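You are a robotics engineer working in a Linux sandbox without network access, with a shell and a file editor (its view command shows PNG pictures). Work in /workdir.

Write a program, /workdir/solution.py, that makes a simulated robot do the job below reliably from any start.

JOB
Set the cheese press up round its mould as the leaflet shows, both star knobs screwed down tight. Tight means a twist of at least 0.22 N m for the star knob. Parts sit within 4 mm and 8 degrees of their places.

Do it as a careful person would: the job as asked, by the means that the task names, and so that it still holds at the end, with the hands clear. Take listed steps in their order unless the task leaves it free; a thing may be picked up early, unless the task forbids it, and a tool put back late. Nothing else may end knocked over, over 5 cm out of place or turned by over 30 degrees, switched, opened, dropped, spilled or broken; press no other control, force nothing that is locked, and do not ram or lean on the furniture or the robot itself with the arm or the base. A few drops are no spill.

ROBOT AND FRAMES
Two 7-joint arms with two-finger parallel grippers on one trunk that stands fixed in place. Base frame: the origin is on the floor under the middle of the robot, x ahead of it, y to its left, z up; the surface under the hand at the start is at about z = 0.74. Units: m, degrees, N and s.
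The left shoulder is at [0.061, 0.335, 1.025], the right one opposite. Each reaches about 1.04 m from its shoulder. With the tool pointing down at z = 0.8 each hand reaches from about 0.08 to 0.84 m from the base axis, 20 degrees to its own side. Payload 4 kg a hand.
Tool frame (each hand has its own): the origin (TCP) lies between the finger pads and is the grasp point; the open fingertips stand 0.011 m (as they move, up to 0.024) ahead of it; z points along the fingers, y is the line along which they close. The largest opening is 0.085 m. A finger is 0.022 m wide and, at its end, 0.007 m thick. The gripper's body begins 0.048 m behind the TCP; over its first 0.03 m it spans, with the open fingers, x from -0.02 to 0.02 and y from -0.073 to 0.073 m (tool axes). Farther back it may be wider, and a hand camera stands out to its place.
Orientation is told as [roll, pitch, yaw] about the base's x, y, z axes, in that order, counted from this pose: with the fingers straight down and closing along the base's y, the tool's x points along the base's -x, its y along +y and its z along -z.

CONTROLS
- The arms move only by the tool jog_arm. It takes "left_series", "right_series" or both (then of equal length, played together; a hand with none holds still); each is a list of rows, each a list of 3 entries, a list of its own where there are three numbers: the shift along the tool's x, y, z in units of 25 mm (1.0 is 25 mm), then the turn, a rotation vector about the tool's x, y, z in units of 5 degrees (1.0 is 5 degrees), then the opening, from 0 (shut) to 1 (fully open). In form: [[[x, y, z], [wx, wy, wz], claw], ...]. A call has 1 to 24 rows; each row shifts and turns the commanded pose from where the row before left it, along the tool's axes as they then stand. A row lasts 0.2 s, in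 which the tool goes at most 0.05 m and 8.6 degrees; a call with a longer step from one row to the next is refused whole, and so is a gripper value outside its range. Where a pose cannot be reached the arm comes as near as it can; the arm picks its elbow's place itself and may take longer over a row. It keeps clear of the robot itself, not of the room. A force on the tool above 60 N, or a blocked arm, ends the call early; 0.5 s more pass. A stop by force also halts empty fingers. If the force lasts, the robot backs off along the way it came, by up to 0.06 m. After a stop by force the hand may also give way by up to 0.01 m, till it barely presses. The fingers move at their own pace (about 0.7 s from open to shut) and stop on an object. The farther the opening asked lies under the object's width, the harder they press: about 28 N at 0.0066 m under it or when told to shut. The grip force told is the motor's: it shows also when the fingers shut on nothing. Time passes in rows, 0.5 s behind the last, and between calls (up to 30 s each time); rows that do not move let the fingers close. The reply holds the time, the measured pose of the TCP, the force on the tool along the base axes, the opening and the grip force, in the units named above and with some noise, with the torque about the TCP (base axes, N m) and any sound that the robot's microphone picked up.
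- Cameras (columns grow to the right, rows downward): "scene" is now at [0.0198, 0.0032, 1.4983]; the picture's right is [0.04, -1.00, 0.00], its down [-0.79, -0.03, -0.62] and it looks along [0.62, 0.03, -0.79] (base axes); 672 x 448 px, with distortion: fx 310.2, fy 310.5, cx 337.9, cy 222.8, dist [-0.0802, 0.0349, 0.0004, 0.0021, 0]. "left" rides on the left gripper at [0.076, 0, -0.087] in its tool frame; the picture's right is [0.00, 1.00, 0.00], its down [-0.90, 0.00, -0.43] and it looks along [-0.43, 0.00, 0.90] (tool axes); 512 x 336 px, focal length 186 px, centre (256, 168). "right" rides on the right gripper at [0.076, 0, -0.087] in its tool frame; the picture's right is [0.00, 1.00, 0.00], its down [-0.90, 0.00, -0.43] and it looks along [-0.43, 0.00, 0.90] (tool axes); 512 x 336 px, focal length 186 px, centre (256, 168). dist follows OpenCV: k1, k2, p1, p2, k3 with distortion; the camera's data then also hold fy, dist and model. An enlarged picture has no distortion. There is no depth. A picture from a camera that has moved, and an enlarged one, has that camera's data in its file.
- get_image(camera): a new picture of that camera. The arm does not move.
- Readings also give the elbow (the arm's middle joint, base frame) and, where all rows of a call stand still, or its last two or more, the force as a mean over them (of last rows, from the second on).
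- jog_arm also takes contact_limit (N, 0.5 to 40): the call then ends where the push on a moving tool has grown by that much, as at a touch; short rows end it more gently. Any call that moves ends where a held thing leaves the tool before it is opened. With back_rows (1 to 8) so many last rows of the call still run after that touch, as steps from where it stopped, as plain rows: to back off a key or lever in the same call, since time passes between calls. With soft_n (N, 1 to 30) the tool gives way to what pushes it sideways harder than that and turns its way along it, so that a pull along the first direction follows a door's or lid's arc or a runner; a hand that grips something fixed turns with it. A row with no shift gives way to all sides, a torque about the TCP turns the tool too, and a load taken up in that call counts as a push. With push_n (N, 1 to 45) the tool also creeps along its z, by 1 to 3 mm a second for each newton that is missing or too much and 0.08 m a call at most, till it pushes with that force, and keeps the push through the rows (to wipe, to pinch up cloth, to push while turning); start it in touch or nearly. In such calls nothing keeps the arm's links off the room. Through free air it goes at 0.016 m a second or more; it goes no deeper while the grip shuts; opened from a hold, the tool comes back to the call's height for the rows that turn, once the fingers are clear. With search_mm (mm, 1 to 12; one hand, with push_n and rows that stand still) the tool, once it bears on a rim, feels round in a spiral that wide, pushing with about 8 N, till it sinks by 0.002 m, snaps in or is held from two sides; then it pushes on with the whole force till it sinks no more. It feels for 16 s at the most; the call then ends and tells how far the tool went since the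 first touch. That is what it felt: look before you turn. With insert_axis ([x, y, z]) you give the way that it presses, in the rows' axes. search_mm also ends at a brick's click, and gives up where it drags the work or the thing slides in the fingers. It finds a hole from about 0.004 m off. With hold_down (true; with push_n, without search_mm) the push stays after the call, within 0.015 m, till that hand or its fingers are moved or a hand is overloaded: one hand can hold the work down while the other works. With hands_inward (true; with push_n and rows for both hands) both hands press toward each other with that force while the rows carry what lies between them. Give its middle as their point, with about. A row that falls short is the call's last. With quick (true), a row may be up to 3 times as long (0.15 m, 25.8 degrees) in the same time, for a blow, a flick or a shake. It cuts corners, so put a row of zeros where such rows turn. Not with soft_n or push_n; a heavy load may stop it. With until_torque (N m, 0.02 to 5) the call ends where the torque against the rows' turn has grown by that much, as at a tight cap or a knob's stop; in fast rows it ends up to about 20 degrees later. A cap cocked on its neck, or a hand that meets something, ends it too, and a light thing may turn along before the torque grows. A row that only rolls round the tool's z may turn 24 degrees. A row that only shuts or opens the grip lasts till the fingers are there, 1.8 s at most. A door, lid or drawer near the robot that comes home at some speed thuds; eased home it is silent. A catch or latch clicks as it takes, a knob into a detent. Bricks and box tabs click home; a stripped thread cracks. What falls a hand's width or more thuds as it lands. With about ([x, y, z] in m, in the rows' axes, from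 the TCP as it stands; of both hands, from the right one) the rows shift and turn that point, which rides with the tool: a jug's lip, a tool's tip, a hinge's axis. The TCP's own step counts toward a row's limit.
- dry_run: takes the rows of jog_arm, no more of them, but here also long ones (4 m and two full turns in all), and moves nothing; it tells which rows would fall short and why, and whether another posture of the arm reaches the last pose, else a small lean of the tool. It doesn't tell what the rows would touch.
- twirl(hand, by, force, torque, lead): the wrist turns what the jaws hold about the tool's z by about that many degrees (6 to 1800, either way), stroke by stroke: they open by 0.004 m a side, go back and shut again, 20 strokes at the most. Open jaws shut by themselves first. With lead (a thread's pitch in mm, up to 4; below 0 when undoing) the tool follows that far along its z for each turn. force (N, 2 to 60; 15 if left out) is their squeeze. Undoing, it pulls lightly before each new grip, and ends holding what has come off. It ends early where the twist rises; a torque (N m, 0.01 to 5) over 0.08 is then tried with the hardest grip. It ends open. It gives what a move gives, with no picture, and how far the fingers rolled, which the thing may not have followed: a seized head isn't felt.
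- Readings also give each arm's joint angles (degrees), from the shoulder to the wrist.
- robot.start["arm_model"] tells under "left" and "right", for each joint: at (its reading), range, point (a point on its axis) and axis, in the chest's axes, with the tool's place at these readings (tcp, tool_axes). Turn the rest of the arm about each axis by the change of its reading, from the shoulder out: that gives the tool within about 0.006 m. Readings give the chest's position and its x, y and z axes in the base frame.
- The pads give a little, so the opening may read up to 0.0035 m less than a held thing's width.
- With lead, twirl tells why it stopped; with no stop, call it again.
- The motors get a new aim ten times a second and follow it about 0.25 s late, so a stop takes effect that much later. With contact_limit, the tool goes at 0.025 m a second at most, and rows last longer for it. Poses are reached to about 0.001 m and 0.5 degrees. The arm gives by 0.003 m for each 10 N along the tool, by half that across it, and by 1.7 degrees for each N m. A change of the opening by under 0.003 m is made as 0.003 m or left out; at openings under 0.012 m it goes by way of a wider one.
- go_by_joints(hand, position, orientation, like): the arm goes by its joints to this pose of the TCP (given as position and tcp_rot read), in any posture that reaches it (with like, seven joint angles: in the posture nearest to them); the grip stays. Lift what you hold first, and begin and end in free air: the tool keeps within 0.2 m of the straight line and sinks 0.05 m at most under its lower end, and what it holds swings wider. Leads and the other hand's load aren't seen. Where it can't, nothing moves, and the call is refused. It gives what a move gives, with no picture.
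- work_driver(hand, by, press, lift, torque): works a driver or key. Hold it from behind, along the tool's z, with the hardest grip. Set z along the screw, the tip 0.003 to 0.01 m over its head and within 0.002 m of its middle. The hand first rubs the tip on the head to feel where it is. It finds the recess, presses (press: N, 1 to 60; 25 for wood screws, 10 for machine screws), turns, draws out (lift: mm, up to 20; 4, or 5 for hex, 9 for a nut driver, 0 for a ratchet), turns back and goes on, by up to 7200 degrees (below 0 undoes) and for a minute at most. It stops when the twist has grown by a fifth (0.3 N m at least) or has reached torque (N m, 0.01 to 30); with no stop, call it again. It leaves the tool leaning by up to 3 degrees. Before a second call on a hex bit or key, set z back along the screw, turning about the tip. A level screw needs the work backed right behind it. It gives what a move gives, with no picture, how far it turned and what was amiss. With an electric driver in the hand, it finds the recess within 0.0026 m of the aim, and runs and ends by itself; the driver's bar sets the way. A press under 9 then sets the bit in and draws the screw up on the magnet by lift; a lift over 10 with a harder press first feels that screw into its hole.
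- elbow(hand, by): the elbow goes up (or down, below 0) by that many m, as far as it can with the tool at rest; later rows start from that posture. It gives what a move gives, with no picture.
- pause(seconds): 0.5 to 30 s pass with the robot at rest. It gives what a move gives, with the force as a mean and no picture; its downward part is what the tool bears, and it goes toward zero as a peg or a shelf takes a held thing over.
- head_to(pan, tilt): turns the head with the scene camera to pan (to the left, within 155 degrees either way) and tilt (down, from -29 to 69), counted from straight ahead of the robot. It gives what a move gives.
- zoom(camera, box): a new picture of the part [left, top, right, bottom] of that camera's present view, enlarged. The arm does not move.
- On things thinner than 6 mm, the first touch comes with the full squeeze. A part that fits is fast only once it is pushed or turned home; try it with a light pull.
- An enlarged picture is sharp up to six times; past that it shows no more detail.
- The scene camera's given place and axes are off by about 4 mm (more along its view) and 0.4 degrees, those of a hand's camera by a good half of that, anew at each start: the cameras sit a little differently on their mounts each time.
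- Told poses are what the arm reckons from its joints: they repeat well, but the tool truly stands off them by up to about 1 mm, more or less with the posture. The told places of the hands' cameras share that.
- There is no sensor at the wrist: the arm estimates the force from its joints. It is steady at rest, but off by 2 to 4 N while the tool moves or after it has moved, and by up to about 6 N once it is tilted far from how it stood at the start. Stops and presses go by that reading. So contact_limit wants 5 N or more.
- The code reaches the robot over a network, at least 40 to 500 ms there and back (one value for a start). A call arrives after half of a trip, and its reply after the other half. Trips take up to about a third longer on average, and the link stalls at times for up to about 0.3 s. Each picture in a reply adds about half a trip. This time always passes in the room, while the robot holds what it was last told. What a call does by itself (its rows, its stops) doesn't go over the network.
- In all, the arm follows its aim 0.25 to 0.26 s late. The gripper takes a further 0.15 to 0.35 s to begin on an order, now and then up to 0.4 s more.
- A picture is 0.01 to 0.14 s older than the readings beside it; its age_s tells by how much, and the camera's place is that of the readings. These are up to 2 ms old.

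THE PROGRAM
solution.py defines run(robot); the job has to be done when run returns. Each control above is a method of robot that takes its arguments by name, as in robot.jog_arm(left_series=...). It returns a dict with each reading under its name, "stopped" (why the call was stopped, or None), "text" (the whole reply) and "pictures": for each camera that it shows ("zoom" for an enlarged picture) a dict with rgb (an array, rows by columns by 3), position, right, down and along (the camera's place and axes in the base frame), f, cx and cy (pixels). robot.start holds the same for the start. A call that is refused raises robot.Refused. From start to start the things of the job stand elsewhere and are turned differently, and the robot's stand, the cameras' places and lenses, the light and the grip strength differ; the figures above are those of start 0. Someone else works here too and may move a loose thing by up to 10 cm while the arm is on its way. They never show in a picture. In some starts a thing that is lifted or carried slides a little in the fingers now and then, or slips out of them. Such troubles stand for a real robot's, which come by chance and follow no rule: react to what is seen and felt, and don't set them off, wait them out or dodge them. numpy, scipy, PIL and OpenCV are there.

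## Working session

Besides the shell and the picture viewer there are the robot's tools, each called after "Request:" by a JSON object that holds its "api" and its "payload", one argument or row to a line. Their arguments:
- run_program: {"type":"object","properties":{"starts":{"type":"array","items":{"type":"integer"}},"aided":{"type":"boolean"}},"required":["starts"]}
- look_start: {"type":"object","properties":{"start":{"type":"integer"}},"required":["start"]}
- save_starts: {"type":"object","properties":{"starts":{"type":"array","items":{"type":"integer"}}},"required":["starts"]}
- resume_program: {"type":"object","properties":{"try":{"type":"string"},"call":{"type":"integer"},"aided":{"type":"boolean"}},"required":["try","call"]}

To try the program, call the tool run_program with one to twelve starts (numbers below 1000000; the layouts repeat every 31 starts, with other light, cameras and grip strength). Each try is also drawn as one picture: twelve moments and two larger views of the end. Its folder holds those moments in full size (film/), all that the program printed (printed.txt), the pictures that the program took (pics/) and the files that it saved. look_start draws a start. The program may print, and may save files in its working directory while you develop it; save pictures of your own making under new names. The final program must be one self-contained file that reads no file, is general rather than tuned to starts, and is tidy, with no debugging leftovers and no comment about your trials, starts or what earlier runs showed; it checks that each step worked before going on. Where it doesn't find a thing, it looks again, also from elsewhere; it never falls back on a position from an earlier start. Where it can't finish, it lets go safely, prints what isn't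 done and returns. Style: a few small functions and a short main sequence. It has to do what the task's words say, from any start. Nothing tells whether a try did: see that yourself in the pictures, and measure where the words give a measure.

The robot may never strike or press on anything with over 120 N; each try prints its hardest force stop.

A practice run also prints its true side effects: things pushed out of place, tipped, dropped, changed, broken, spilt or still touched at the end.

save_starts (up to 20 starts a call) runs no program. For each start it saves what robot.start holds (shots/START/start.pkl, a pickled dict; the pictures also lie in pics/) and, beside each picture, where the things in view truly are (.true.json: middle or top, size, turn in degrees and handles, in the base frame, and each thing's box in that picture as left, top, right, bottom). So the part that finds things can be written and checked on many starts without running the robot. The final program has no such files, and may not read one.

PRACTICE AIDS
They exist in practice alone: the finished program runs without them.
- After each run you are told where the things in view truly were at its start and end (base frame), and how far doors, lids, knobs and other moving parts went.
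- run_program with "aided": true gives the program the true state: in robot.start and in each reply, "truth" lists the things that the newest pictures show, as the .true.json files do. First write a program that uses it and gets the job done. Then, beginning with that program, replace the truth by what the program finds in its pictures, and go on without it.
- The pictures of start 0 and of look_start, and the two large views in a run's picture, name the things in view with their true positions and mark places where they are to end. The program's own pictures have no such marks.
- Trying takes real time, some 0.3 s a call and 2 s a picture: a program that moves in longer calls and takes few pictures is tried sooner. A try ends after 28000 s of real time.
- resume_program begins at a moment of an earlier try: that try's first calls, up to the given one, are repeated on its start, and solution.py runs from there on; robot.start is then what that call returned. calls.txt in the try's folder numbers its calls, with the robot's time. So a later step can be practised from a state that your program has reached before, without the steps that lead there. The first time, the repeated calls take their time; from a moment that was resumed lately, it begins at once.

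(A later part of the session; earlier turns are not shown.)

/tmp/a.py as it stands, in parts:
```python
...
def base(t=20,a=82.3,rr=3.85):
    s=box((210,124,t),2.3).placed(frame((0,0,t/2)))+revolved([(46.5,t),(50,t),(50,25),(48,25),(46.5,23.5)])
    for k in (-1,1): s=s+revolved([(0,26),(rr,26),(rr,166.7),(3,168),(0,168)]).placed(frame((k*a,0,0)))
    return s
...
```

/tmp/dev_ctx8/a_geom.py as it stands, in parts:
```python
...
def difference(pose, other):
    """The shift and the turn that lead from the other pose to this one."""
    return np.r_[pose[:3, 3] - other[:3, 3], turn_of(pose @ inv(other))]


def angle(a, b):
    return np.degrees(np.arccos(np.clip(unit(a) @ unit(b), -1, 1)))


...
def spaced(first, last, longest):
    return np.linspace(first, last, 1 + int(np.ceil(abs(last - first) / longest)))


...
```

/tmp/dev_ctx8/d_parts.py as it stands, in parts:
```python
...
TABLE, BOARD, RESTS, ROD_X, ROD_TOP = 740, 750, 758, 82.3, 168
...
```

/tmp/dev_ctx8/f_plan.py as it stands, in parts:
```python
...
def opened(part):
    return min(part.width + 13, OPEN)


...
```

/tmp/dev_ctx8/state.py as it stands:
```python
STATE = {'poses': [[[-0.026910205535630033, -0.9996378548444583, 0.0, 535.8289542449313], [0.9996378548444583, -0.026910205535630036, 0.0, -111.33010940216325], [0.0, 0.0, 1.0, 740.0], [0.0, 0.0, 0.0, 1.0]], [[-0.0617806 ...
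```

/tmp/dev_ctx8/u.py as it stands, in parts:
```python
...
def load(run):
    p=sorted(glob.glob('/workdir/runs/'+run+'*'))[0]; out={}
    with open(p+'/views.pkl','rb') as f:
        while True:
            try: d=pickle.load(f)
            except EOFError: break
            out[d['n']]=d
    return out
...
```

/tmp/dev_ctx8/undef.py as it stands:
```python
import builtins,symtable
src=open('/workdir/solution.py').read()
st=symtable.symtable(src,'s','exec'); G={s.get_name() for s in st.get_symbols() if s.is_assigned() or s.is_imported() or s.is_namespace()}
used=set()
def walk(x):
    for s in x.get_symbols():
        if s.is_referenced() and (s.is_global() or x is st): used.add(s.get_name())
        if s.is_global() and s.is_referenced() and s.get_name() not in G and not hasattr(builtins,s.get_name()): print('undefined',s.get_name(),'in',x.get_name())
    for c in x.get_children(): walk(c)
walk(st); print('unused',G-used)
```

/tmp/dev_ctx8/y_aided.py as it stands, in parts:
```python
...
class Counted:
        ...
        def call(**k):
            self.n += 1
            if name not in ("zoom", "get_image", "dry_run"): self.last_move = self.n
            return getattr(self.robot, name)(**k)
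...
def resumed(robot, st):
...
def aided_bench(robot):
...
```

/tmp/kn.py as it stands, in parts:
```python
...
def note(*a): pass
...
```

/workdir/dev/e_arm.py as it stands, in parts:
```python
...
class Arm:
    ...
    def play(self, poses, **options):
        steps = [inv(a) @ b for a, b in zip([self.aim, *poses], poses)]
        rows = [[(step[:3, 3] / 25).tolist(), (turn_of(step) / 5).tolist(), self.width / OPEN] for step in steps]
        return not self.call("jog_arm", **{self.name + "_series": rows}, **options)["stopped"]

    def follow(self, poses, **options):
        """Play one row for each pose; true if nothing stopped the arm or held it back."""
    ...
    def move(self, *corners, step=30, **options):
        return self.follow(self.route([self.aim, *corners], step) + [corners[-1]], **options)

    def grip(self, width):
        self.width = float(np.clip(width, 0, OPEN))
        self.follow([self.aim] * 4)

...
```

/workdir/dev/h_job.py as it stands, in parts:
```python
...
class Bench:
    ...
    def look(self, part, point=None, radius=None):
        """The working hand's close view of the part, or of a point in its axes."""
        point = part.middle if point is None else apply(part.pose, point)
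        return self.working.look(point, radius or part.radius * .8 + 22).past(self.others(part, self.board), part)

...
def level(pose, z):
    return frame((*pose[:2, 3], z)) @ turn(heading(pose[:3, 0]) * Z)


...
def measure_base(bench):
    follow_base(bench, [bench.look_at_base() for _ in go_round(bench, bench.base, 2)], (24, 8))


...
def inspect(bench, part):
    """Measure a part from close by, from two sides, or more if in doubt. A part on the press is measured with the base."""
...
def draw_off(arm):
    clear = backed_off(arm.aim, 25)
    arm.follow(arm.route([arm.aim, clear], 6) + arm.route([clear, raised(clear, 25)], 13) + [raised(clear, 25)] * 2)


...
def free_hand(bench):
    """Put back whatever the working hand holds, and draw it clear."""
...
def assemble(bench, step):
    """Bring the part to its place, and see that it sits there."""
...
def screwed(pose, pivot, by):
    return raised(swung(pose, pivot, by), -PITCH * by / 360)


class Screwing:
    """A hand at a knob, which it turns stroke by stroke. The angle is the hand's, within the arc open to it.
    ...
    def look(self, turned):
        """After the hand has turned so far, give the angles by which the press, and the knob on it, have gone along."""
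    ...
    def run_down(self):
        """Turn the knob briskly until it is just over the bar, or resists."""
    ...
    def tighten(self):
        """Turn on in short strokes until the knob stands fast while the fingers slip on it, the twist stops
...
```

```bash
cd /workdir/dev; cat z_dev.py y_aided.py x8.py build.sh st.sh lg.sh u.py
```

```text
import pickle, time  #DEV
DEV = dict(t0=time.time(), n=0, sim=0, shots=[], truth=None, verbose=False)
np.set_printoptions(precision=2, suppress=True, linewidth=170)


def fmt(x):
    if isinstance(x, (float, np.floating)): return f"{x:.2f}"
    if isinstance(x, tuple): return "(" + " ".join(fmt(y) for y in x) + ")"
    return str(x)


def note(*a):
    line = f"[{DEV['sim']:.0f} r{time.time() - DEV['t0']:.0f} c{time.process_time():.0f}] " + " ".join(fmt(x) for x in a)
    open("log.txt", "a").write(line + "\n")


def dev_call(arm, control, arguments, reply):
    DEV["sim"] = reply["time_s"]
    DEV["text"] = reply["text"]
    DEV["joints"] = np.array(reply[arm.name + "_joint angles"])
    open("joints.txt", "a").write(f"{DEV['sim']:.0f} {arm.name} {control} {DEV['joints'].round().astype(int).tolist()} el {(np.array(reply[arm.name + '_elbow']) * 1000).round().astype(int).tolist()} at {arm.pose[:3, 3].round().astype(int).tolist()} tw {arm.twist(arm.pose):.0f} lean {angle(arm.pose[:3, 2], -Z):.0f}\n")
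    extra = [l for l in reply["text"].split("\n") if "sound" in l or "crack" in l or "thud" in l or "click" in l]
    if extra: note("  SOUND", extra)
    if reply["stopped"]: note("  STOP", arm.name, control, reply["stopped"][:95], arm.pose[:3, 3], arm.force)
    elif DEV["verbose"]: note("  ", arm.name, control, arm.pose[:3, 3], arm.force, arm.moment, arm.opening)


def dev_shot(tag, views, fits, k=2):
    """fits: list of (shape, pose)"""
    for view in views:
        im = cv2.resize(view.rgb, None, fx=k, fy=k, interpolation=cv2.INTER_CUBIC)
        for (shape, pose), col in zip(fits, [(0, 255, 0), (255, 0, 255), (0, 255, 255), (255, 255, 0)] * 9):
            for u in view.outline(shape, pose)[1]:
                cv2.circle(im, tuple(np.round((u + .5) * k - .5).astype(int).tolist()), 1, col, -1)
        DEV["n"] += 1
        cv2.imwrite(f"v{DEV['n']:03d}_{tag.replace(' ', '_')}.jpg", im[:, :, ::-1], [cv2.IMWRITE_JPEG_QUALITY, 88])
        with open("views.pkl", "ab") as f:
            pickle.dump(dict(n=DEV["n"], tag=tag, png=cv2.imencode(".png", view.rgb)[1], f=view.f, cx=view.centre[0] + .5, cy=view.centre[1] + .5,
                             pose=view.pose, tool=getattr(view, "tool", None), fits=[p for _, p in fits], opening=getattr(view, "opening", None)), f)


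def dev_truth(bench, arm):
    T = bench.robot.get_image(camera=arm.name).get("truth") if bench.robot.start.get("truth") else []
    note("   truth", [(t["name"][-4:], t["centre"], t["yaw"], t.get("tilt")) for t in T if "knob" in t["name"] and t["centre"][2] > .85 or "base" in t["name"]])


def dev_hold(arm, pinch):
    open("holds.txt", "a").write(repr((DEV["n"], arm.load.name, arm.hold.tolist())) + "\n")


NAMES = {"base": "cheese press base", "tray": "whey tray", "mould": "filled cheese mould", "follower": "blue follower disc", "pusher block": "pusher block",
         "pale bar": "pale pressure bar", "pin": "red gauge pin", "spring cup": "spring cup", "spring": "steel spring", "dark bar": "dark top bar",
         "knob": "star knob", "board": "grey parts board", "leaflet": "cheese press leaflet"}


def truth_survey(bench, truth):
    truth = sorted(truth, key=lambda t: -t["centre"][1])
    for part in bench.things:
        t = next((t for t in truth if t["name"] == NAMES[part.name]), None)
        if t is None and part.name == "leaflet":
            part.pose = bench.board.pose @ frame((0, -185, 0)) @ turn(20 * X); continue
        truth.remove(t)
        yaw = t["yaw"] + 180 if part.spin == 180 or part.name == "leaflet" else t["yaw"]
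        c = np.array(t["centre"]) * 1000
        part.pose = frame((c[0], c[1], c[2] - t["size"][2] * 500)) @ turn(yaw * Z)
        if part.name == "leaflet":
            part.pose = part.pose @ frame((0, 96, 0)) @ turn(20 * X)


def state(bench):
    return dict(poses=[None if t.pose is None else t.pose.tolist() for t in bench.things], seated=[bench.things.index(p) for p in bench.seated],
                arms=[dict(mount=a.mount.tolist(), width=a.width, off=a.lens_offset.tolist(), lens={k: float(a.lens[k]) for k in ("f", "cx", "cy")},
                           load=a.load and bench.things.index(a.load), hold=None if a.hold is None else a.hold.tolist()) for a in sorted(bench.arms, key=lambda a: a.name)],
                zs=[float(s.z) for s in bench.steps], working=bench.working and bench.working.name, sim=DEV["sim"], head_fix=bench.head_fix.tolist(),
                scene={k: float(bench.robot.start["pictures"]["scene"][k]) for k in ("f", "cx", "cy")})


class Counted:
    """Counts calls so that a saved state knows where to resume."""
    def __init__(self, robot, first=0):
        self.robot, self.start, self.Refused, self.n, self.last_move = robot, robot.start, robot.Refused, first, first
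    def __getattr__(self, name):
        def call(**k):
            self.n += 1
            if name not in ("zoom", "get_image", "dry_run"): self.last_move = self.n
            return getattr(self.robot, name)(**k)
        return call


def save_state(bench, tag):
    open("states.txt", "a").write(repr(dict(state(bench), tag=tag, call=bench.robot.last_move)) + "\n")


def resumed(robot, st):
    robot = Counted(robot, st.get("call", 0))
    pics = {n: dict(a["lens"], rgb=np.zeros((336, 512, 3), np.uint8), right=X, down=Y, along=Z, position=Z) for n, a in zip(("left", "right"), st["arms"])}
    pics["scene"] = dict(st.get("scene") or {}, rgb=np.zeros((448, 672, 3), np.uint8))
    robot.start = dict(robot.start, pictures=pics)
    bench = Bench(robot)
    for t, p in zip(bench.things, st["poses"]): t.pose = None if p is None else np.array(p)
    bench.seated = [bench.things[i] for i in st["seated"]]
    for arm, a in zip(bench.arms, st["arms"]):
        arm.mount, arm.width, arm.lens_offset = np.array(a["mount"]), a["width"], np.array(a["off"])
        arm.load = a["load"] and bench.things[a["load"]]; arm.hold = None if a["hold"] is None else np.array(a["hold"])
    bench.working = next((a for a in bench.arms if a.name == st["working"]), None)
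    bench.head_fix = np.array(st["head_fix"])
    for s, z in zip(bench.steps, st.get("zs", [])): s.z = z
    return bench


def aided_bench(robot):
    robot = Counted(robot)
    bench = Bench(robot)
    for arm in bench.arms: unfold(arm, 0)
    T = robot.get_image(camera="scene")["truth"]
    T = list(T) + [t for t in robot.start["truth"] if not any(u["name"] == t["name"] and np.allclose(u["centre"], t["centre"], atol=.005) for u in T)]
    truth_survey(bench, T)
    return bench


# ---- practice only: forced drops and a loosening test
_follow, _set_up, DROPS = Arm.follow, set_up_press, []


def follow_dropping(self, poses, **o):
    if self.load and self.load.name in DROPS and len(poses) > 9 and not o:
        DROPS.remove(self.load.name)
        _follow(self, poses[:DEV["rng"].integers(3, int(len(poses) * .7))])
        note("TROUBLE forced drop", self.load.name, self.pose[:3, 3])
        w = self.width
        self.grip(self.load.width + 10)
        self.grip(w)
    return _follow(self, poses, **o)


def loosen(bench):
    for step in bench.steps[-2:]:
        hand = Screwing(bench, step)
        arm, a0 = hand.arm, min(hand.arc, 30)
        arm.follow([hand.pose(a) for a in spaced(0, a0, 8)] + [hand.pose(a0)] * 2)
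        m = [arm.moment[2]]
        arm.grip(0)
        m.append(arm.moment[2])
        g = hand.pose(a0)
        for a in np.arange(1.5, 28, 1.5):
            arm.follow([screwed(g, hand.knob.middle, -a)] * 3)
            m.append(arm.moment[2])
        arm.grip(opened(hand.knob))
        note("TIGHT loosen", (np.array(m) * 100).round().astype(int).tolist(), hand.look(-27))
        draw_off(arm)


def set_up_press(bench):
    DEV["rng"] = rng = np.random.default_rng(int(abs(bench.robot.start["pictures"]["scene"]["f"]) * 1000))
    DROPS.extend(rng.choice(["tray", "mould", "follower", "pusher block", "pale bar", "spring cup", "spring", "dark bar", "knob"], 2, replace=False).tolist())
    DROPS.extend(["pin"] * int(rng.random() < .65))
    note("TROUBLE planned drops", DROPS)
    Arm.follow = follow_dropping
    _set_up(bench)
    note("JOB DONE")
    loosen(bench)
#!/bin/bash
# usage: build.sh extra files...
cd /workdir/dev
cat a_geom.py b_view.py c_fit.py d_parts.py e_arm.py f_plan.py $(ls g_*.py 2>/dev/null) h_job.py z_dev.py "$@" > ../solution.py
#!/bin/bash
# st.sh run line : write dev/state.py with that saved state
f=$(ls -d /workdir/runs/$1*|head -1)/states.txt
echo "STATE = $(sed -n ${2}p $f)" > /workdir/dev/state.py
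python3 -c "exec(open('/workdir/dev/state.py').read()); print('$f',STATE.get('tag'),'call',STATE.get('call'),'sim',STATE['sim'])"
#!/bin/bash
# lg.sh run : the essentials of each log
for d in /workdir/runs/$1*; do echo "== $(basename $d): $(grep -c . $d/log.txt) lines; $(tail -1 $d/log.txt | cut -c1-80)"; grep -E "TROUBLE|FAILED|STOP|SOUND|OFF|TIGHT|felt|strokes" $d/log.txt | grep -v "torque grew" | sed -E 's/^\[([0-9]+) r[0-9]+ c[0-9]+\] +/\1 /; s/  +/ /g; s/jog_arm stopped in//; s/\((left|right) hand\)//; s/the force on the tool changed by as much as was asked; the comma?n?/contact/' | cut -c1-170; done
"""offline header: exec(open('/workdir/dev/u.py').read())"""
import glob,os,sys,json
sys.path.insert(0,'/workdir/dev')
from mont import mont
for _f in ['a_geom.py','b_view.py','c_fit.py','d_parts.py','e_arm.py','f_plan.py']+sorted(os.path.basename(x) for x in glob.glob('/workdir/dev/g_*.py'))+['h_job.py','z_dev.py','y_aided.py']:
    exec(compile(open('/workdir/dev/'+_f).read(),_f,'exec'))
def note(*a): print(*[fmt(x) for x in a])
def dev_shot(*a): pass
def load(run):
    p=sorted(glob.glob('/workdir/runs/'+run+'*'))[0]; out={}
    with open(p+'/views.pkl','rb') as f:
        while True:
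            try: d=pickle.load(f)
            except EOFError: break
            out[d['n']]=d
    return out
def mk(d,pose=None):
    v=View(dict(d,rgb=cv2.imdecode(d['png'],1)),d['pose'] if pose is None else pose,[] if d['opening'] is None else [fingers(round(d['opening'])).placed(d['tool'])]); v.tool=d['tool']; return v
def draw(v,shape,pose,col=(0,255,0),k=2,im=None):
    if im is None: im=cv2.resize(v.rgb,None,fx=k,fy=k,interpolation=cv2.INTER_CUBIC)
    for u in v.outline(shape,pose)[1]: cv2.circle(im,tuple(np.round((u+.5)*k-.5).astype(int).tolist()),1,col,-1)
    return im
```

```bash
cd /workdir; ls runs | tail -30 | tr '\n' ' '; echo; ls runs/031_start128 | grep -v "^v[0-9]" ; cat runs/031_start128/printed.txt | tail -30; python3 - <<'E'
import json,glob
f=glob.glob('/workdir/shots/0/pics/*scene.true.json')[0]
d=json.load(open(f))
for t in (d if isinstance(d,list) else d.get('things',d)):
    if 'knob' in str(t): print(t)
E
grep -n "TIGHT\|turned\|knob" runs/031_start128/log.txt | tail -42 | cut -c1-190; nproc
```

```text
028_start97 028_start98 028_start99 029_start93 030_start104 030_start99 031_start124 031_start125 031_start126 031_start127 031_start128 031_start129 031_start130 031_start131 031_start132 031_start133 031_start134 031_start135 032_start155 032_start156 032_start157 032_start158 032_start159 032_start160 032_start161 032_start162 032_start163 032_start164 032_start165 032_start166 
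calls.txt
film
film.png
holds.txt
joints.txt
log.txt
pics
printed.txt
solution.py
states.txt
views.pkl
The press is set up and both knobs are tight.
real 4534.435708761215 cpu 435.720228049
{'name': 'star knob', 'centre': [0.575, 0.132, 0.759], 'size': [0.034, 0.032, 0.019], 'yaw': 117.0, 'tilt': 0, 'foot_top_z': [0.75, 0.769], 'box': [295, 221, 307, 232]}
{'name': 'star knob', 'centre': [0.533, -0.411, 0.751], 'size': [0.034, 0.032, 0.019], 'yaw': 110.0, 'tilt': 13, 'foot_top_z': [0.737, 0.765], 'box': [479, 240, 492, 252]}
374:[1826 r3902 c400]   knob 0.71 7.65 [0.1  0.19 0.32] 156.53
375:[1835 r3921 c400] turned 14.00 False [ 0.   -0.33 -0.05] [-0.7  1.7  0.7] 0.12 33.60
377:[1838 r3932 c402]   knob 0.67 13.82 [-0.05 -0.19  0.12] 156.48
378:[1846 r3950 c402] turned 13.60 False [ 0.15 -0.1   0.39] [1.  0.7 0.8] -0.04 33.60
380:[1849 r3960 c403]   knob 0.68 13.81 [ 0.04 -0.11  0.26] 156.43
381:[1858 r3981 c404] turned 13.70 False [0.18 0.06 0.54] [1.1 0.7 4.2] 0.14 33.60
383:[1860 r3991 c406]   knob 0.67 13.50 [ 0.17 -0.02  0.33] 156.38
384:[1870 r4015 c406] turned 14.00 False [-0.08 -0.1   0.19] [1.8 2.5 1.3] 0.15 33.60
386:[1872 r4026 c408]   knob 0.67 13.64 [ 0.02 -0.36  0.15] 156.34
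387:[1882 r4047 c408] turned 13.90 False [-0.15  0.03  0.34] [0.7 2.3 3.7] 0.14 33.60
389:[1884 r4059 c410]   knob 0.64 13.75 [-0.26 -0.31  0.27] 156.29
390:[1893 r4080 c410] turned 13.60 False [-0.33  0.3   0.18] [-0.9  0.9  1.2] 0.01 33.60
392:[1895 r4092 c412]   knob 0.66 13.44 [-0.12  0.04  0.44] 156.24
393:[1904 r4112 c412] turned 13.80 False [ 0.22 -0.   -0.67] [3.2 0.9 2.1] 0.17 33.60
395:[1906 r4123 c414]   knob 0.66 12.23 [ 0.18 -0.02  0.22] 156.20
396:[1916 r4149 c414] turned 13.70 False [0.19 0.25 0.27] [1.  1.8 2.3] 0.20 33.60
398:[1918 r4159 c416]   knob 0.67 13.22 [-0.15 -0.2   0.22] 156.15
399:[1927 r4184 c416] turned 13.80 False [-0.27  1.12 -0.18] [1.2 5.3 0.3] 0.13 32.40
401:[1929 r4195 c417]   knob 0.69 6.49 [0.16 0.18 0.13] 156.13
402:[1938 r4218 c417] turned 13.70 False [ 0.46  0.16 -0.06] [-0.9  5.1  3.6] 0.07 32.40
404:[1940 r4229 c419]   knob 0.69 13.37 [-0.37 -0.47  0.23] 156.08
405:[1949 r4251 c419] turned 13.70 False [-0.2  -0.09  0.29] [4.  1.3 2.4] 0.05 32.40
407:[1951 r4262 c421]   knob 0.67 13.62 [ 0.08 -0.    0.15] 156.04
408:[1960 r4287 c421] turned 13.60 False [ 0.22 -0.24  0.53] [2.8 0.8 0.4] 0.23 32.40
410:[1962 r4298 c422]   knob 0.68 13.40 [-0.19  0.01  0.11] 155.99
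412:[1972 r4325 c422] turned 11.20 True [0.18 0.38 0.67] [0.2 2.  2.1] 0.04 32.40
414:[1974 r4334 c424]   knob 0.68 9.18 [-0.2   0.1   0.28] 155.96
416:[1981 r4349 c424] turned 1.40 True [ 0.47  0.22 -0.43] [2.6 2.7 0.4] -0.04 32.90
418:[1983 r4360 c425]   knob 0.71 0.52 [ 0.01 -0.07  0.2 ] 155.96
420:[1991 r4378 c425] turned 0.30 True [ 0.51 -0.21 -0.33] [1.2 1.8 1.5] -0.05 32.40
422:[1993 r4388 c427]   knob 0.71 -0.08 [ 0.01 -0.04  0.29] 155.96
423:[1998 r4390 c427] TIGHT 1 171.58
428:[2016 r4406 c429]   knob 0.72 -0.18 [-0.91 -0.08 -0.07] 156.24
430:[2029 r4428 c429] turned 7.23 False [-0.04  0.64  0.4 ] [ 2.3  2.6 -0.7] 0.31 34.00
432:[2031 r4437 c431]   knob 0.70 1.14 [0.   0.08 0.15] 156.24
434:[2040 r4455 c431] turned 7.80 False [0.02 0.37 0.11] [3.2 0.9 0.3] 0.09 33.10
436:[2042 r4466 c432]   knob 0.73 -0.18 [-0.02  0.1   0.16] 156.24
438:[2051 r4485 c433] turned 6.80 True [ 0.41 -1.18  0.31] [ 0.1  0.4 -1.1] 0.12 32.40
440:[2053 r4494 c434]   knob 0.72 0.06 [0.18 0.14 0.13] 156.24
441:[2061 r4513 c434] turned 7.00 False [0.5  0.36 0.21] [1.6 1.5 0.1] 0.38 33.10
443:[2064 r4524 c436]   knob 0.72 0.26 [0.23 0.01 0.23] 156.24
444:[2069 r4527 c436] TIGHT 2 1.28
2
```

```bash
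cd /workdir; grep -h "loosen" runs/032_start*/log.txt | cut -c1-200; cat dev/xk.py | head -50
```

```text
[2424 r5317 c595] TIGHT loosen [4, 2, -11, -4, -1, -10, -3, -12, -16, -6, -4, -9, -5, -9, -10, 2, -3, -5, -6, 0] (-0.27 -26.06)
[2488 r5500 c601] TIGHT loosen [11, 0, 6, 3, -3, 3, 3, 11, 1, 2, 0, 0, 4, 2, 7, 9, 2, -3, -5, -8] (0.12 -27.54)
[2523 r5378 c616] TIGHT loosen [-23, -26, -9, -20, -19, -25, -22, -10, -19, -12, -10, -3, -16, -19, -6, -14, -21, -30, -12, -28] (-0.15 -27.66)
[2584 r5534 c622] TIGHT loosen [-4, -2, 3, 3, -7, -9, -16, -9, -11, -15, -14, -12, -5, -11, -14, -22, -11, -22, -24, -15] (0.64 -26.38)
[2007 r4724 c556] TIGHT loosen [2, -5, -1, 1, 4, -20, -18, -5, -7, -15, -1, -10, -21, -11, -15, 0, -8, -19, 6, -8] (0.00 -25.75)
[2061 r4859 c562] TIGHT loosen [3, 8, 6, 11, 9, -7, -4, 6, 2, 4, 12, 7, 6, -1, 3, -9, -13, -7, 0, 2] (0.10 -25.95)
[2397 r5251 c611] TIGHT loosen [-12, -2, -12, -19, -19, -15, -16, -7, -21, -18, -14, -8, -5, -2, 2, 1, 2, 9, 5, 0] (-0.03 -22.74)
[2447 r5410 c616] TIGHT loosen [-4, -12, -11, -11, -6, -6, -7, -10, -10, -7, -9, -8, -14, -6, -12, -8, -9, -8, -7, -15] (-0.09 -29.56)
[3736 r7830 c1019] TIGHT loosen [-38, -36, -37, -37, -36, -42, -35, -31, -19, -36, -30, -30, -30, -24, -25, -18, -15, -6, -9, -20] (-0.12 -26.77)
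[3778 r7958 c1024] TIGHT loosen [-23, -20, -26, -26, -26, -15, -13, -11, -12, -31, -29, -19, -19, -14, -19, -25, -13, -26, -20, -30] (-0.11 -19.01)


def stack_truth(bench, arm):
    T = bench.robot.get_image(camera="scene")["truth"]
    T = list(T) + [t for t in bench.robot.get_image(camera=arm.name)["truth"] if not any(u["name"] == t["name"] and np.allclose(u["centre"], t["centre"], atol=.005) for u in T)]
    T = sorted(T, key=lambda t: (t["name"], -t["centre"][1]))
    note("   T", " ".join(f"{t['name'].split()[-2][:4]}{t['name'].split()[-1][:3]}:{t['centre'][2]*1000:.0f}" + (f"/{t['yaw']:.0f}" if "knob" in t["name"] else f"/t{t.get('tilt')}" if "bar" in t["name"] else "") for t in T if any(k in t["name"] for k in ("knob", "bar", "spring", "follower"))),
         [(t["centre"][:2], t["yaw"]) for t in T if "base" in t["name"]])



def knob_truth(bench, s):
    T = bench.robot.get_image(camera=s.arm.name)["truth"]
    k = [t["yaw"] for t in T if "knob" in t["name"] and abs(t["centre"][1] * 1000 - s.pivot[1]) < 30]
    return k, [(t["centre"][:2], t["yaw"]) for t in T if "base" in t["name"]]


def setup(robot, marks):
    bench = resumed(robot, STATE)
    S = []
    for step, (a, total), name, tw in zip(bench.steps[-2:], marks, ("left", "right"), (90.65, 151.59)):
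        arm = next(arm for arm in bench.arms if arm.name == name)
        arm, first, arc = plan_strokes([arm], step.part, bench.others(step.part))
        s = Strokes(arm, step.part, first, arc)
        s.angle, s.total = a, total
        S.append(s)
    return bench, S


def arrive(bench, s):
    arm = s.arm
    bench.use(arm)
    arm.width = opened(s.knob)
    s.angle -= 60 * ((s.angle + 10) // 60)
    travel(arm, backed_off(s.pose(s.angle), 30), bench.others())
    arm.move(s.pose(s.angle), step=5, contact_limit=8)


def readings(arm, n):
    out = [arm.moment[2]]
    aim = arm.aim
    for _ in range(n):
        arm.call("pause", seconds=.5)
        out.append(arm.moment[2])
    arm.aim = aim
    return np.array(out)
```

```bash
cd /workdir/dev; cp -r /workdir/dev /tmp/dev_ctx9
cat > x9.py <<'E'


# ---- practice only: how tight is tight
def brief(reply):
    return [l[:260] for l in reply["text"].split("\n") if ": [" not in l and not l.startswith(("left_", "right_", "time_s", "head", "chest"))]


def loops(hand, count):
    arm, a0 = hand.arm, 10
    arm.follow([hand.pose(a) for a in spaced(hand.angle, a0, 8)] + [hand.pose(a0)] * 2)
    arm.grip(0)
    g = hand.pose(a0)
    seq = [*np.arange(0, 2.6, .5), *np.arange(2, -4.1, -.5), *np.arange(-3.5, 0, .5)]
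    M, D = [], []
    for _ in range(count):
        m, d = [], []
        for a in seq:
            goal = screwed(g, hand.knob.middle, a)
            arm.play([goal] * 2)
            m.append(arm.moment[2]); d.append(difference(arm.pose, goal)[5])
            arm.aim = goal
        M.append(m); D.append(d)
        note("LOOP m", (np.array(m) * 100).round().astype(int).tolist())
    note("LOOP seq ", np.array(seq).tolist())
    note("LOOP mean", (np.mean(M, 0) * 100).round().astype(int).tolist())
    note("LOOP dev ", (np.mean(D, 0) * 100).round().astype(int).tolist())
    arm.grip(opened(hand.knob))
    hand.angle = a0
    note("LOOP look", hand.look(0))


def twirled(hand, **o):
    arm = hand.arm
    a0 = min(40, hand.arc)
    arm.width = opened(hand.knob)
    arm.follow([hand.pose(a) for a in spaced(hand.angle, a0, 8)] + [hand.pose(a0)] * 2)
    reply = arm.call("twirl", hand=arm.name, **o)
    note("TWIRL", o, brief(reply), difference(arm.pose, hand.pose(a0)))
    arm.grip(opened(hand.knob))
    arm.move(hand.pose(a0), step=3)
    hand.angle = a0
    out = hand.look(0)
    note("TWIRL look", out)
    return out


def experiment(bench, step, again=False):
    hand = Screwing(bench, step)
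    hand.run_down()
    note("TIGHT", hand.tighten(), step.z, hand.arm.name, angle(hand.first[:3, 2], -Z))
    loops(hand, 4)
    for trial in range(2):
        note("TIGHT", hand.tighten(), step.z)
        if trial:
            twirled(hand, by=25, torque=.3, lead=1.25)
        for force in (2, 4, 8, 15):
            if twirled(hand, by=-14, force=force, torque=.05)[1] < -4:
                break
    twirled(hand, by=25, torque=.3, lead=1.25)
    draw_off(hand.arm)


def run(robot):
    if robot.start["time_s"] > 100:
        bench = resumed(robot, STATE)
        measure_base(bench)
    else:
        bench = aided_bench(robot)
        measure_base(bench)
        for step in bench.steps[-2:]:
            assemble(bench, step)
        real = bench.top_bar
        class Bar:
            shape = bench.base.shape
            pose = property(lambda self: bench.base.pose)
        bench.top_bar = Bar()
    for step in bench.steps[-2:]:
        try:
            experiment(bench, step)
        except Trouble as t:
            note("TROUBLE", t)
            free_hand(bench)
            measure_base(bench)
E
./build.sh y_aided.py x9.py; python3 undef.py; grep -n "strokes" ../runs/031_start*/log.txt | awk '{print $1,$6,$7,$9}' | sed 's/..\/runs\/031_//; s/\/log.txt:[0-9]*:\[[0-9]*//' | tr '\n' ';'
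```

```text
undefined STATE in run
unused {'run', 'dev_truth'}
start124 left 0.00 270;start124 right 0.00 210;start124 left 0.00 210;start124 right 0.00 210;start124 left 0.00 210;start124 right 0.00 210;start124 left 0.00 210;start124 right 0.00 210;start124 left 0.00 210;start124 right 0.00 210;start124 left 0.00 210;start125 right 0.00 270;start125 right 0.00 270;start125 right 0.00 270;start125 right 0.00 210;start125 right 0.00 210;start125 right 0.00 210;start126 left 0.00 270;start126 right 0.00 270;start126 left 0.00 270;start126 right 0.00 270;start126 left 0.00 270;start126 right 0.00 210;start127 left 0.00 210;start127 left 0.00 210;start127 left 0.00 210;start127 left 0.00 210;start128 left 0.00 270;start128 right 12.00 150;start128 left 0.00 210;start128 right 0.00 210;start129 left 33.00 150;start129 left 33.00 90;start129 left 12.00 90;start129 left 22.00 90;start129 right 22.00 90;start129 left 22.00 90;start129 left 22.00 90;start130 left 12.00 90;start130 right 0.00 210;start130 left 12.00 90;start130 right 0.00 210;start131 left 0.00 270;start131 right 0.00 210;start131 left 0.00 210;start131 right 0.00 210;start132 left 0.00 210;start132 right 0.00 210;start132 left 0.00 210;start132 right 0.00 270;start133 left 0.00 210;start133 right 0.00 210;start133 left 0.00 210;start133 left 0.00 210;start133 right 0.00 270;start133 left 0.00 210;start134 right 0.00 210;start134 right 0.00 210;start134 right 0.00 210;start134 right 0.00 210;start135 left 22.00 90;start135 right 22.00 90;start135 left 12.00 90;start135 left 22.00 90;
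```

Request:
{"api": "run_program", "payload": {
  "starts": [128,132],
  "aided": true
}}

```text
start 128: the program ran to its end; ended at 1665 s after 700 calls; force stops 0; side effects: none; picture: runs/033_start128/film.png
truly, at the start (base frame, m): cheese press base middle [0.679, 0.054, 0.834], turned -90.0 degrees; whey tray middle [0.681, 0.251, 0.76], turned 20.0 degrees; filled cheese mould middle [0.723, -0.132, 0.775], turned -90.0 degrees; blue follower disc middle [0.507, -0.27, 0.766], turned -4.0 degrees; pusher block middle [0.801, 0.35, 0.764], turned 9.0 degrees; pale pressure bar middle [0.577, 0.054, 0.765], turned -90.0 degrees; red gauge pin middle [0.633, -0.136, 0.782], turned -90.0 degrees; spring cup middle [0.486, 0.249, 0.753], turned -54.0 degrees; steel spring middle [0.573, 0.273, 0.765], turned -15.0 degrees; spring cup middle [0.594, -0.124, 0.755], turned 36.0 degrees; steel spring middle [0.543, -0.201, 0.765], turned 27.0 degrees; dark top bar middle [0.524, 0.055, 0.764], turned -90.0 degrees; star knob middle [0.48, 0.298, 0.751], turned 86.0 degrees; star knob middle [0.588, -0.314, 0.759], turned 143.0 degrees; grey parts board middle [0.639, 0.054, 0.752], turned -90.0 degrees
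truly, at the end (base frame, m): cheese press base middle [0.69, 0.032, 0.834], turned -123.0 degrees; whey tray middle [0.681, 0.251, 0.76], turned 20.0 degrees; filled cheese mould middle [0.723, -0.132, 0.775], turned -90.0 degrees; blue follower disc middle [0.507, -0.27, 0.766], turned -4.0 degrees; pusher block middle [0.803, 0.35, 0.763], turned 10.0 degrees; pale pressure bar middle [0.573, 0.055, 0.765], turned -95.0 degrees; red gauge pin middle [0.633, -0.136, 0.782], turned -90.0 degrees; spring cup middle [0.483, 0.249, 0.751], turned -50.0 degrees; steel spring middle [0.572, 0.273, 0.765], turned -15.0 degrees; spring cup middle [0.594, -0.124, 0.755], turned 36.0 degrees; steel spring middle [0.543, -0.201, 0.765], turned 27.0 degrees; dark top bar middle [0.524, 0.055, 0.764], turned -90.0 degrees; star knob middle [0.735, 0.101, 0.916], turned 87.0 degrees; star knob middle [0.646, -0.037, 0.916], turned -152.0 degrees; grey parts board middle [0.639, 0.054, 0.752], turned -90.0 degrees; cheese press leaflet middle [0.909, -0.002, 0.873], turned -89.0 degrees

start 132: the program ran to its end; ended at 1631 s after 720 calls; force stops 0; side effects: none; picture: runs/033_start132/film.png
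truly, at the start (base frame, m): cheese press base middle [0.627, 0.031, 0.834], turned -88.0 degrees; whey tray middle [0.579, 0.363, 0.76], turned 176.0 degrees; filled cheese mould middle [0.677, -0.152, 0.775], turned -88.0 degrees; blue follower disc middle [0.577, -0.351, 0.766], turned 37.0 degrees; pusher block middle [0.788, 0.296, 0.757], turned 88.0 degrees; pale pressure bar middle [0.525, 0.028, 0.765], turned -88.0 degrees; red gauge pin middle [0.587, -0.16, 0.782], turned -88.0 degrees; spring cup middle [0.495, 0.299, 0.755], turned -1.0 degrees; steel spring middle [0.483, -0.003, 0.765], turned 124.0 degrees; spring cup middle [0.545, -0.135, 0.755], turned -148.0 degrees; steel spring middle [0.731, -0.3, 0.765], turned 76.0 degrees; dark top bar middle [0.416, -0.066, 0.746], turned -86.0 degrees; star knob middle [0.553, 0.225, 0.759], turned -157.0 degrees; star knob middle [0.578, -0.26, 0.759], turned -179.0 degrees; grey parts board middle [0.587, 0.03, 0.752], turned -88.0 degrees; cheese press leaflet middle [0.869, -0.041, 0.873], turned -89.0 degrees
truly, at the end (base frame, m): cheese press base middle [0.644, 0.016, 0.834], turned -122.0 degrees; whey tray middle [0.579, 0.363, 0.76], turned 176.0 degrees; filled cheese mould middle [0.677, -0.152, 0.775], turned -88.0 degrees; blue follower disc middle [0.577, -0.351, 0.766], turned 37.0 degrees; pusher block middle [0.788, 0.296, 0.757], turned 88.0 degrees; pale pressure bar middle [0.523, 0.029, 0.765], turned -91.0 degrees; red gauge pin middle [0.587, -0.16, 0.782], turned -88.0 degrees; spring cup middle [0.495, 0.299, 0.755], turned -1.0 degrees; steel spring middle [0.483, -0.003, 0.765], turned 124.0 degrees; spring cup middle [0.545, -0.135, 0.755], turned -148.0 degrees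; steel spring middle [0.731, -0.3, 0.765], turned 76.0 degrees; dark top bar middle [0.416, -0.066, 0.746], turned -86.0 degrees; star knob middle [0.687, 0.085, 0.916], turned 164.0 degrees; star knob middle [0.601, -0.054, 0.916], turned 150.0 degrees; grey parts board middle [0.587, 0.03, 0.752], turned -88.0 degrees; cheese press leaflet middle [0.869, -0.041, 0.873], turned -89.0 degrees
```

```bash
cd /workdir; for s in 128 132; do echo == $s; grep -E "TIGHT|LOOP (mean|dev|look|seq)|TWIRL|TROUBLE|SOUND" runs/033_start$s/log.txt | sed -E 's/^\[([0-9]+) r[0-9]+ c[0-9]+\] +/\1 /; s/  +/ /g' | cut -c1-420; done | head -70
```

```text
== 128
438 TIGHT 15.35 156.50 left 0.00
583 LOOP seq [0.0, 0.5, 1.0, 1.5, 2.0, 2.5, 2.0, 1.5, 1.0, 0.5, 0.0, -0.5, -1.0, -1.5, -2.0, -2.5, -3.0, -3.5, -4.0, -3.5, -3.0, -2.5, -2.0, -1.5, -1.0, -0.5]
583 LOOP mean [23, 43, 54, 53, 45, 45, 25, 2, -8, -6, -7, -14, -22, -29, -34, -32, -30, -30, -32, -6, 16, 24, 25, 33, 33, 31]
583 LOOP dev [35, 67, 72, 80, 72, 72, 22, -8, -23, -28, -38, -43, -70, -63, -58, -78, -68, -60, -68, -10, 27, 35, 42, 35, 35, 50]
586 LOOP look (2.73 -0.44)
637 TIGHT 0.25 156.50
656 TWIRL {'by': -14, 'force': 2, 'torque': 0.05} ['fingers rolled: 0.0', 'strokes: 2', 'stopped: the twist at the wrist rose to the torque asked for'] [-0.18 -0.79 -0.38 0.04 0.2 -0.2 ]
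659 TWIRL look (-0.16 -2.90)
677 TWIRL {'by': -14, 'force': 4, 'torque': 0.05} ['fingers rolled: 0.0', 'strokes: 2', 'stopped: the twist at the wrist rose to the torque asked for'] [ 0.32 -0.06 1.21 -0.06 0.21 0.1 ]
680 TWIRL look (-0.11 -1.96)
698 TWIRL {'by': -14, 'force': 8, 'torque': 0.05} ['fingers rolled: 0.0', 'strokes: 2', 'stopped: the twist at the wrist rose to the torque asked for'] [ 0.52 -0.23 0.41 -0.06 0.21 0.1 ]
701 TWIRL look (0.04 -1.23)
720 TWIRL {'by': -14, 'force': 15, 'torque': 0.05} ['fingers rolled: -1.0', 'strokes: 2', 'stopped: the twist at the wrist rose to the torque asked for'] [ 0.3 0.36 0.6 -0. 0. 1.5 ]
722 TWIRL look (-0.13 -0.28)
786 TIGHT 6.32 156.50
805 TWIRL {'by': 25, 'torque': 0.3, 'lead': 1.25} ['fingers rolled: 1.0', 'strokes: 2', 'stopped: the twist at the wrist rose to the torque asked for'] [ 0.55 0.46 -0.18 -0.14 -0.17 -4.3 ]
808 TWIRL look (-0.02 0.14)
827 TWIRL {'by': -14, 'force': 2, 'torque': 0.05} ['fingers rolled: 0.0', 'strokes: 2', 'stopped: the twist at the wrist rose to the torque asked for'] [ 0.14 -0.17 0.02 -0.12 -0.08 0.1 ]
830 TWIRL look (-0.01 -3.34)
848 TWIRL {'by': -14, 'force': 4, 'torque': 0.05} ['fingers rolled: 0.0', 'strokes: 2', 'stopped: the twist at the wrist rose to the torque asked for'] [ 0.44 0.47 0.31 -0.12 -0.08 0.5 ]
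851 TWIRL look (-0.06 -2.03)
869 TWIRL {'by': -14, 'force': 8, 'torque': 0.05} ['fingers rolled: -1.0', 'strokes: 2', 'stopped: the twist at the wrist rose to the torque asked for'] [ 0.12 0.59 0.4 -0.21 -0.06 1.4 ]
872 TWIRL look (-0.10 -0.82)
891 TWIRL {'by': -14, 'force': 15, 'torque': 0.05} ['fingers rolled: 0.0', 'strokes: 2', 'stopped: the twist at the wrist rose to the torque asked for'] [ 0.56 -0.48 0.6 -0.12 -0.08 0.5 ]
894 TWIRL look (0.02 0.03)
914 TWIRL {'by': 25, 'torque': 0.3, 'lead': 1.25} ['fingers rolled: 1.0', 'strokes: 2', 'stopped: the twist at the wrist rose to the torque asked for'] [ 0.27 0.26 -0.3 0.02 0.1 -6.3 ]
917 TWIRL look (-0.04 6.26)
1262 TIGHT 15.06 156.50 right 0.00
1409 LOOP seq [0.0, 0.5, 1.0, 1.5, 2.0, 2.5, 2.0, 1.5, 1.0, 0.5, 0.0, -0.5, -1.0, -1.5, -2.0, -2.5, -3.0, -3.5, -4.0, -3.5, -3.0, -2.5, -2.0, -1.5, -1.0, -0.5]
1409 LOOP mean [18, 24, 30, 34, 34, 35, 3, -10, -22, -28, -27, -30, -26, -26, -27, -32, -28, -28, -25, -14, 8, 19, 26, 27, 27, 22]
1409 LOOP dev [38, 46, 63, 56, 56, 53, 6, -19, -47, -52, -49, -47, -54, -62, -69, -59, -57, -49, -57, -19, 11, 48, 41, 36, 36, 38]
1412 LOOP look (0.88 -1.42)
1439 TIGHT 1.65 156.50
1458 TWIRL {'by': -14, 'force': 2, 'torque': 0.05} ['fingers rolled: 0.0', 'strokes: 2', 'stopped: the twist at the wrist rose to the torque asked for'] [ 0.38 0.13 0.62 -0.09 0.11 -0.04]
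1461 TWIRL look (0.06 -3.77)
1479 TWIRL {'by': -14, 'force': 4, 'torque': 0.05} ['fingers rolled: 0.0', 'strokes: 2', 'stopped: the twist at the wrist rose to the torque asked for'] [ 0.29 0.03 -0.09 -0.09 0.11 0.06]
1482 TWIRL look (0.03 -6.68)
1528 TIGHT 10.47 156.50
1547 TWIRL {'by': 25, 'torque': 0.3, 'lead': 1.25} ['fingers rolled: 1.0', 'strokes: 2', 'stopped: the twist at the wrist rose to the torque asked for'] [ 0.36 0.4 0.12 0.21 0.08 -4.94]
1550 TWIRL look (0.61 -1.11)
1568 TWIRL {'by': -14, 'force': 2, 'torque': 0.05} ['fingers rolled: 0.0', 'strokes: 2', 'stopped: the twist at the wrist rose to the torque asked for'] [ 0.48 0.67 -0.28 -0.11 -0.09 0.56]
1571 TWIRL look (0.06 -2.46)
1589 TWIRL {'by': -14, 'force': 4, 'torque': 0.05} ['fingers rolled: 0.0', 'strokes: 2', 'stopped: the twist at the wrist rose to the torque asked for'] [ 0.31 -0.69 1.31 -0.1 0.01 -0.14]
1592 TWIRL look (-0.12 -1.22)
1610 TWIRL {'by': -14, 'force': 8, 'torque': 0.05} ['fingers rolled: 0.0', 'strokes: 2', 'stopped: the twist at the wrist rose to the torque asked for'] [ 0.42 0.12 0.81 -0.09 0.11 -0.04]
1613 TWIRL look (0.06 -2.55)
1631 TWIRL {'by': -14, 'force': 15, 'torque': 0.05} ['fingers rolled: 0.0', 'strokes: 2', 'stopped: the twist at the wrist rose to the torque asked for'] [ 0.43 0.23 0.1 -0.09 0.21 0.66]
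1634 TWIRL look (-0.03 -2.25)
1654 TWIRL {'by': 25, 'torque': 0.3, 'lead': 1.25} ['fingers rolled: 14.0', 'strokes: 2', 'stopped: the twist at the wrist rose to the torque asked for'] [ 0.33 0.09 -0.11 -0.1 0.03 -21.04]
1658 TWIRL look (2.84 7.54)
== 132
455 TIGHT 14.92 156.50 left 0.00
590 LOOP seq [0.0, 0.5, 1.0, 1.5, 2.0, 2.5, 2.0, 1.5, 1.0, 0.5, 0.0, -0.5, -1.0, -1.5, -2.0, -2.5, -3.0, -3.5, -4.0, -3.5, -3.0, -2.5, -2.0, -1.5, -1.0, -0.5]
590 LOOP mean [18, 20, 23, 26, 29, 26, 10, -3, -13, -18, -23, -28, -24, -24, -23, -21, -26, -26, -26, -4, 20, 24, 24, 20, 19, 20]
590 LOOP dev [21, 51, 26, 48, 43, 31, -14, -27, -34, -24, -64, -72, -57, -52, -62, -64, -54, -52, -52, -9, 21, 56, 46, 58, 56, 46]
592 LOOP look (1.78 -5.07)
639 TIGHT 4.37 156.50
657 TWIRL {'by': -14, 'force': 2, 'torque': 0.05} ['fingers rolled: -1.0', 'strokes: 2', 'stopped: the twist at the wrist rose to the torque asked for'] [ 0.41 -0.19 1.12 -0.12 -0.34 1.21]
660 TWIRL look (0.94 0.85)
678 TWIRL {'by': -14, 'force': 4, 'torque': 0.05} ['fingers rolled: -1.0', 'strokes: 2', 'stopped: the twist at the wrist rose to the torque asked for'] [ 0.92 -1.34 0.52 -0.22 -0.04 1.91]
681 TWIRL look (1.02 -0.07)
699 TWIRL {'by': -14, 'force': 8, 'torque': 0.05} ['fingers rolled: 0.0', 'strokes: 2', 'stopped: the twist at the wrist rose to the torque asked for'] [-0.05 -1.45 0.82 -0.05 -0.42 1.31]
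702 TWIRL look (0.76 0.10)
719 TWIRL {'by': -14, 'force': 15, 'torque': 0.05} ['fingers rolled: -1.0', 'strokes: 2', 'stopped: the twist at the wrist rose to the torque asked for'] [ 0.7 -0.7 0.52 0.04 -0.22 1.71]
722 TWIRL look (1.12 -0.17)
744 TIGHT 0.15 156.50
762 TWIRL {'by': 25, 'torque': 0.3, 'lead': 1.25} ['fingers rolled: 1.0', 'strokes: 2', 'stopped: the twist at the wrist rose to the torque asked for'] [ 0.6 -0.31 0.42 -0.58 -0.56 0.21]
765 TWIRL look (1.51 -0.14)
784 TWIRL {'by': -14, 'force': 2, 'torque': 0.05} ['fingers rolled: 0.0', 'strokes: 2', 'stopped: the twist at the wrist rose to the torque asked for'] [ 0.03 -0.61 0.62 0.16 0.12 0.91]
```

```bash
cd /workdir/dev
./st.sh 031_start128 14
cat > x9.py <<'E'


# ---- practice only: how tight is tight
def brief(reply):
    return [l[:160] for l in reply["text"].split("\n") if ": [" not in l and not l.startswith(("left_", "right_", "time_s", "head", "chest"))]


def flat_angle(hand):
    """A hand angle of 15 or more at which the last grip was flat."""
    return hand.angle if hand.angle > 12 else hand.angle + 36


def loops(hand, tag, seq, count):
    arm, a0 = hand.arm, flat_angle(hand)
    arm.follow([hand.pose(a) for a in spaced(hand.angle, a0, 8)] + [hand.pose(a0)] * 2)
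    arm.grip(0)
    g = hand.pose(a0)
    M, D = [], []
    for _ in range(count):
        m, d = [], []
        for a in seq:
            goal = screwed(g, hand.knob.middle, a)
            arm.play([goal] * 2)
            m.append(arm.moment[2]); d.append(difference(arm.pose, goal)[5])
            arm.aim = goal
        M.append(m); D.append(d)
    ints = lambda v: " ".join(str(int(round(x * 100))) for x in v)
    note("LOOP", tag, "opening", arm.opening)
    note("LOOP m1", ints(M[0]))
    if count > 1: note("LOOP m ", ints(np.mean(M, 0)))
    note("LOOP d ", ints(np.mean(D, 0)))
    arm.grip(opened(hand.knob))
    hand.angle = a0 + seq[-1]
    note("LOOP look", hand.look(seq[-1]), hand.step.z)


def twirled(hand, **o):
    arm = hand.arm
    a0 = min(40, hand.arc)
    arm.width = opened(hand.knob)
    arm.follow([hand.pose(a) for a in spaced(hand.angle, a0, 8)] + [hand.pose(a0)] * 2)
    reply = arm.call("twirl", hand=arm.name, **o)
    note("TWIRL", o, brief(reply), difference(arm.pose, hand.pose(a0)))
    arm.grip(opened(hand.knob))
    arm.move(hand.pose(a0), step=3)
    hand.angle = a0
    note("TWIRL look", hand.look(0), hand.step.z)


BACK = [*np.arange(0, -4.1, -.5), *np.arange(-3.5, .1, .5)]
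BOTH = [*np.arange(0, 2.6, .5), *np.arange(2, -4.1, -.5), *np.arange(-3.5, .1, .5)]


def experiment(hand):
    loops(hand, "back after tighten", BACK, 1)
    note("TIGHT", hand.tighten(), hand.step.z)
    loops(hand, "both", BOTH, 3)
    loops(hand, "long back", list(np.arange(0, -25, -1.5)), 1)
    loops(hand, "baseline", BOTH, 2)
    twirled(hand, by=50, torque=.3, lead=1.25)
    loops(hand, "back after twirl", BACK, 1)
    note("TIGHT", hand.tighten(), hand.step.z)


def run(robot):
    bench = resumed(robot, STATE)
    measure_base(bench)
    first, second = bench.steps[-2:]
    for step in (first, second):
        inspect(bench, step.part)
        step.part.pose = level(step.part.pose, BOARD + step.z)
    hand = Screwing(bench, first)
    hand.run_down()
    draw_off(hand.arm)
    for visit, step in enumerate((second, first, second)):
        hand = Screwing(bench, step)
        hand.run_down()
        note("TIGHT", visit, hand.tighten(), step.z, hand.arm.name)
        if visit < 2:
            try:
                experiment(hand)
            except Trouble as t:
                note("TROUBLE", t)
        else:
            loops(hand, "both", BOTH, 2)
        draw_off(hand.arm)
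E
./build.sh y_aided.py state.py x9.py; python3 undef.py; grep -E "TROUBLE" ../runs/031_start128/log.txt
```

```text
/workdir/runs/031_start128/states.txt knob call 399 sim 1130.0
unused {'run', 'aided_bench', 'dev_truth'}
```

Request:
{"api": "resume_program", "payload": {
  "try": "031_start128",
  "call": 399,
  "aided": false
}}

```text
start 128: the program ran to its end; ended at 3037 s after 985 calls; force stops 0; side effects: none; picture: runs/034_start128/film.png
truly, at the start (base frame, m): cheese press base middle [0.679, 0.054, 0.834], turned -90.0 degrees; whey tray middle [0.681, 0.251, 0.76], turned 20.0 degrees; filled cheese mould middle [0.723, -0.132, 0.775], turned -90.0 degrees; blue follower disc middle [0.507, -0.27, 0.766], turned -4.0 degrees; pusher block middle [0.801, 0.35, 0.764], turned 9.0 degrees; pale pressure bar middle [0.577, 0.054, 0.765], turned -90.0 degrees; red gauge pin middle [0.633, -0.136, 0.782], turned -90.0 degrees; spring cup middle [0.486, 0.249, 0.753], turned -54.0 degrees; steel spring middle [0.573, 0.273, 0.765], turned -15.0 degrees; spring cup middle [0.594, -0.124, 0.755], turned 36.0 degrees; steel spring middle [0.543, -0.201, 0.765], turned 27.0 degrees; dark top bar middle [0.524, 0.055, 0.764], turned -90.0 degrees; star knob middle [0.48, 0.298, 0.751], turned 86.0 degrees; star knob middle [0.588, -0.314, 0.759], turned 143.0 degrees; grey parts board middle [0.639, 0.054, 0.752], turned -90.0 degrees
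truly, at the end (base frame, m): cheese press base middle [0.672, 0.043, 0.834], turned -106.0 degrees; whey tray middle [0.671, 0.042, 0.781], turned 32.0 degrees; filled cheese mould middle [0.671, 0.042, 0.799], turned -21.0 degrees; blue follower disc middle [0.67, 0.041, 0.82], turned -80.0 degrees; pusher block middle [0.67, 0.041, 0.829], turned 23.0 degrees; pale pressure bar middle [0.672, 0.043, 0.853], turned -106.0 degrees; red gauge pin middle [0.672, 0.043, 0.881], turned -11.0 degrees; spring cup middle [0.695, 0.122, 0.865], turned 87.0 degrees; steel spring middle [0.694, 0.122, 0.879], turned 90.0 degrees; spring cup middle [0.649, -0.035, 0.865], turned 133.0 degrees; steel spring middle [0.649, -0.035, 0.879], turned 104.0 degrees; dark top bar middle [0.673, 0.043, 0.9], turned -106.0 degrees; star knob middle [0.695, 0.121, 0.915], turned -35.0 degrees; star knob middle [0.649, -0.036, 0.915], turned 147.0 degrees; grey parts board middle [0.639, 0.054, 0.752], turned -90.0 degrees; cheese press leaflet middle [0.909, -0.002, 0.873], turned -89.0 degrees
```

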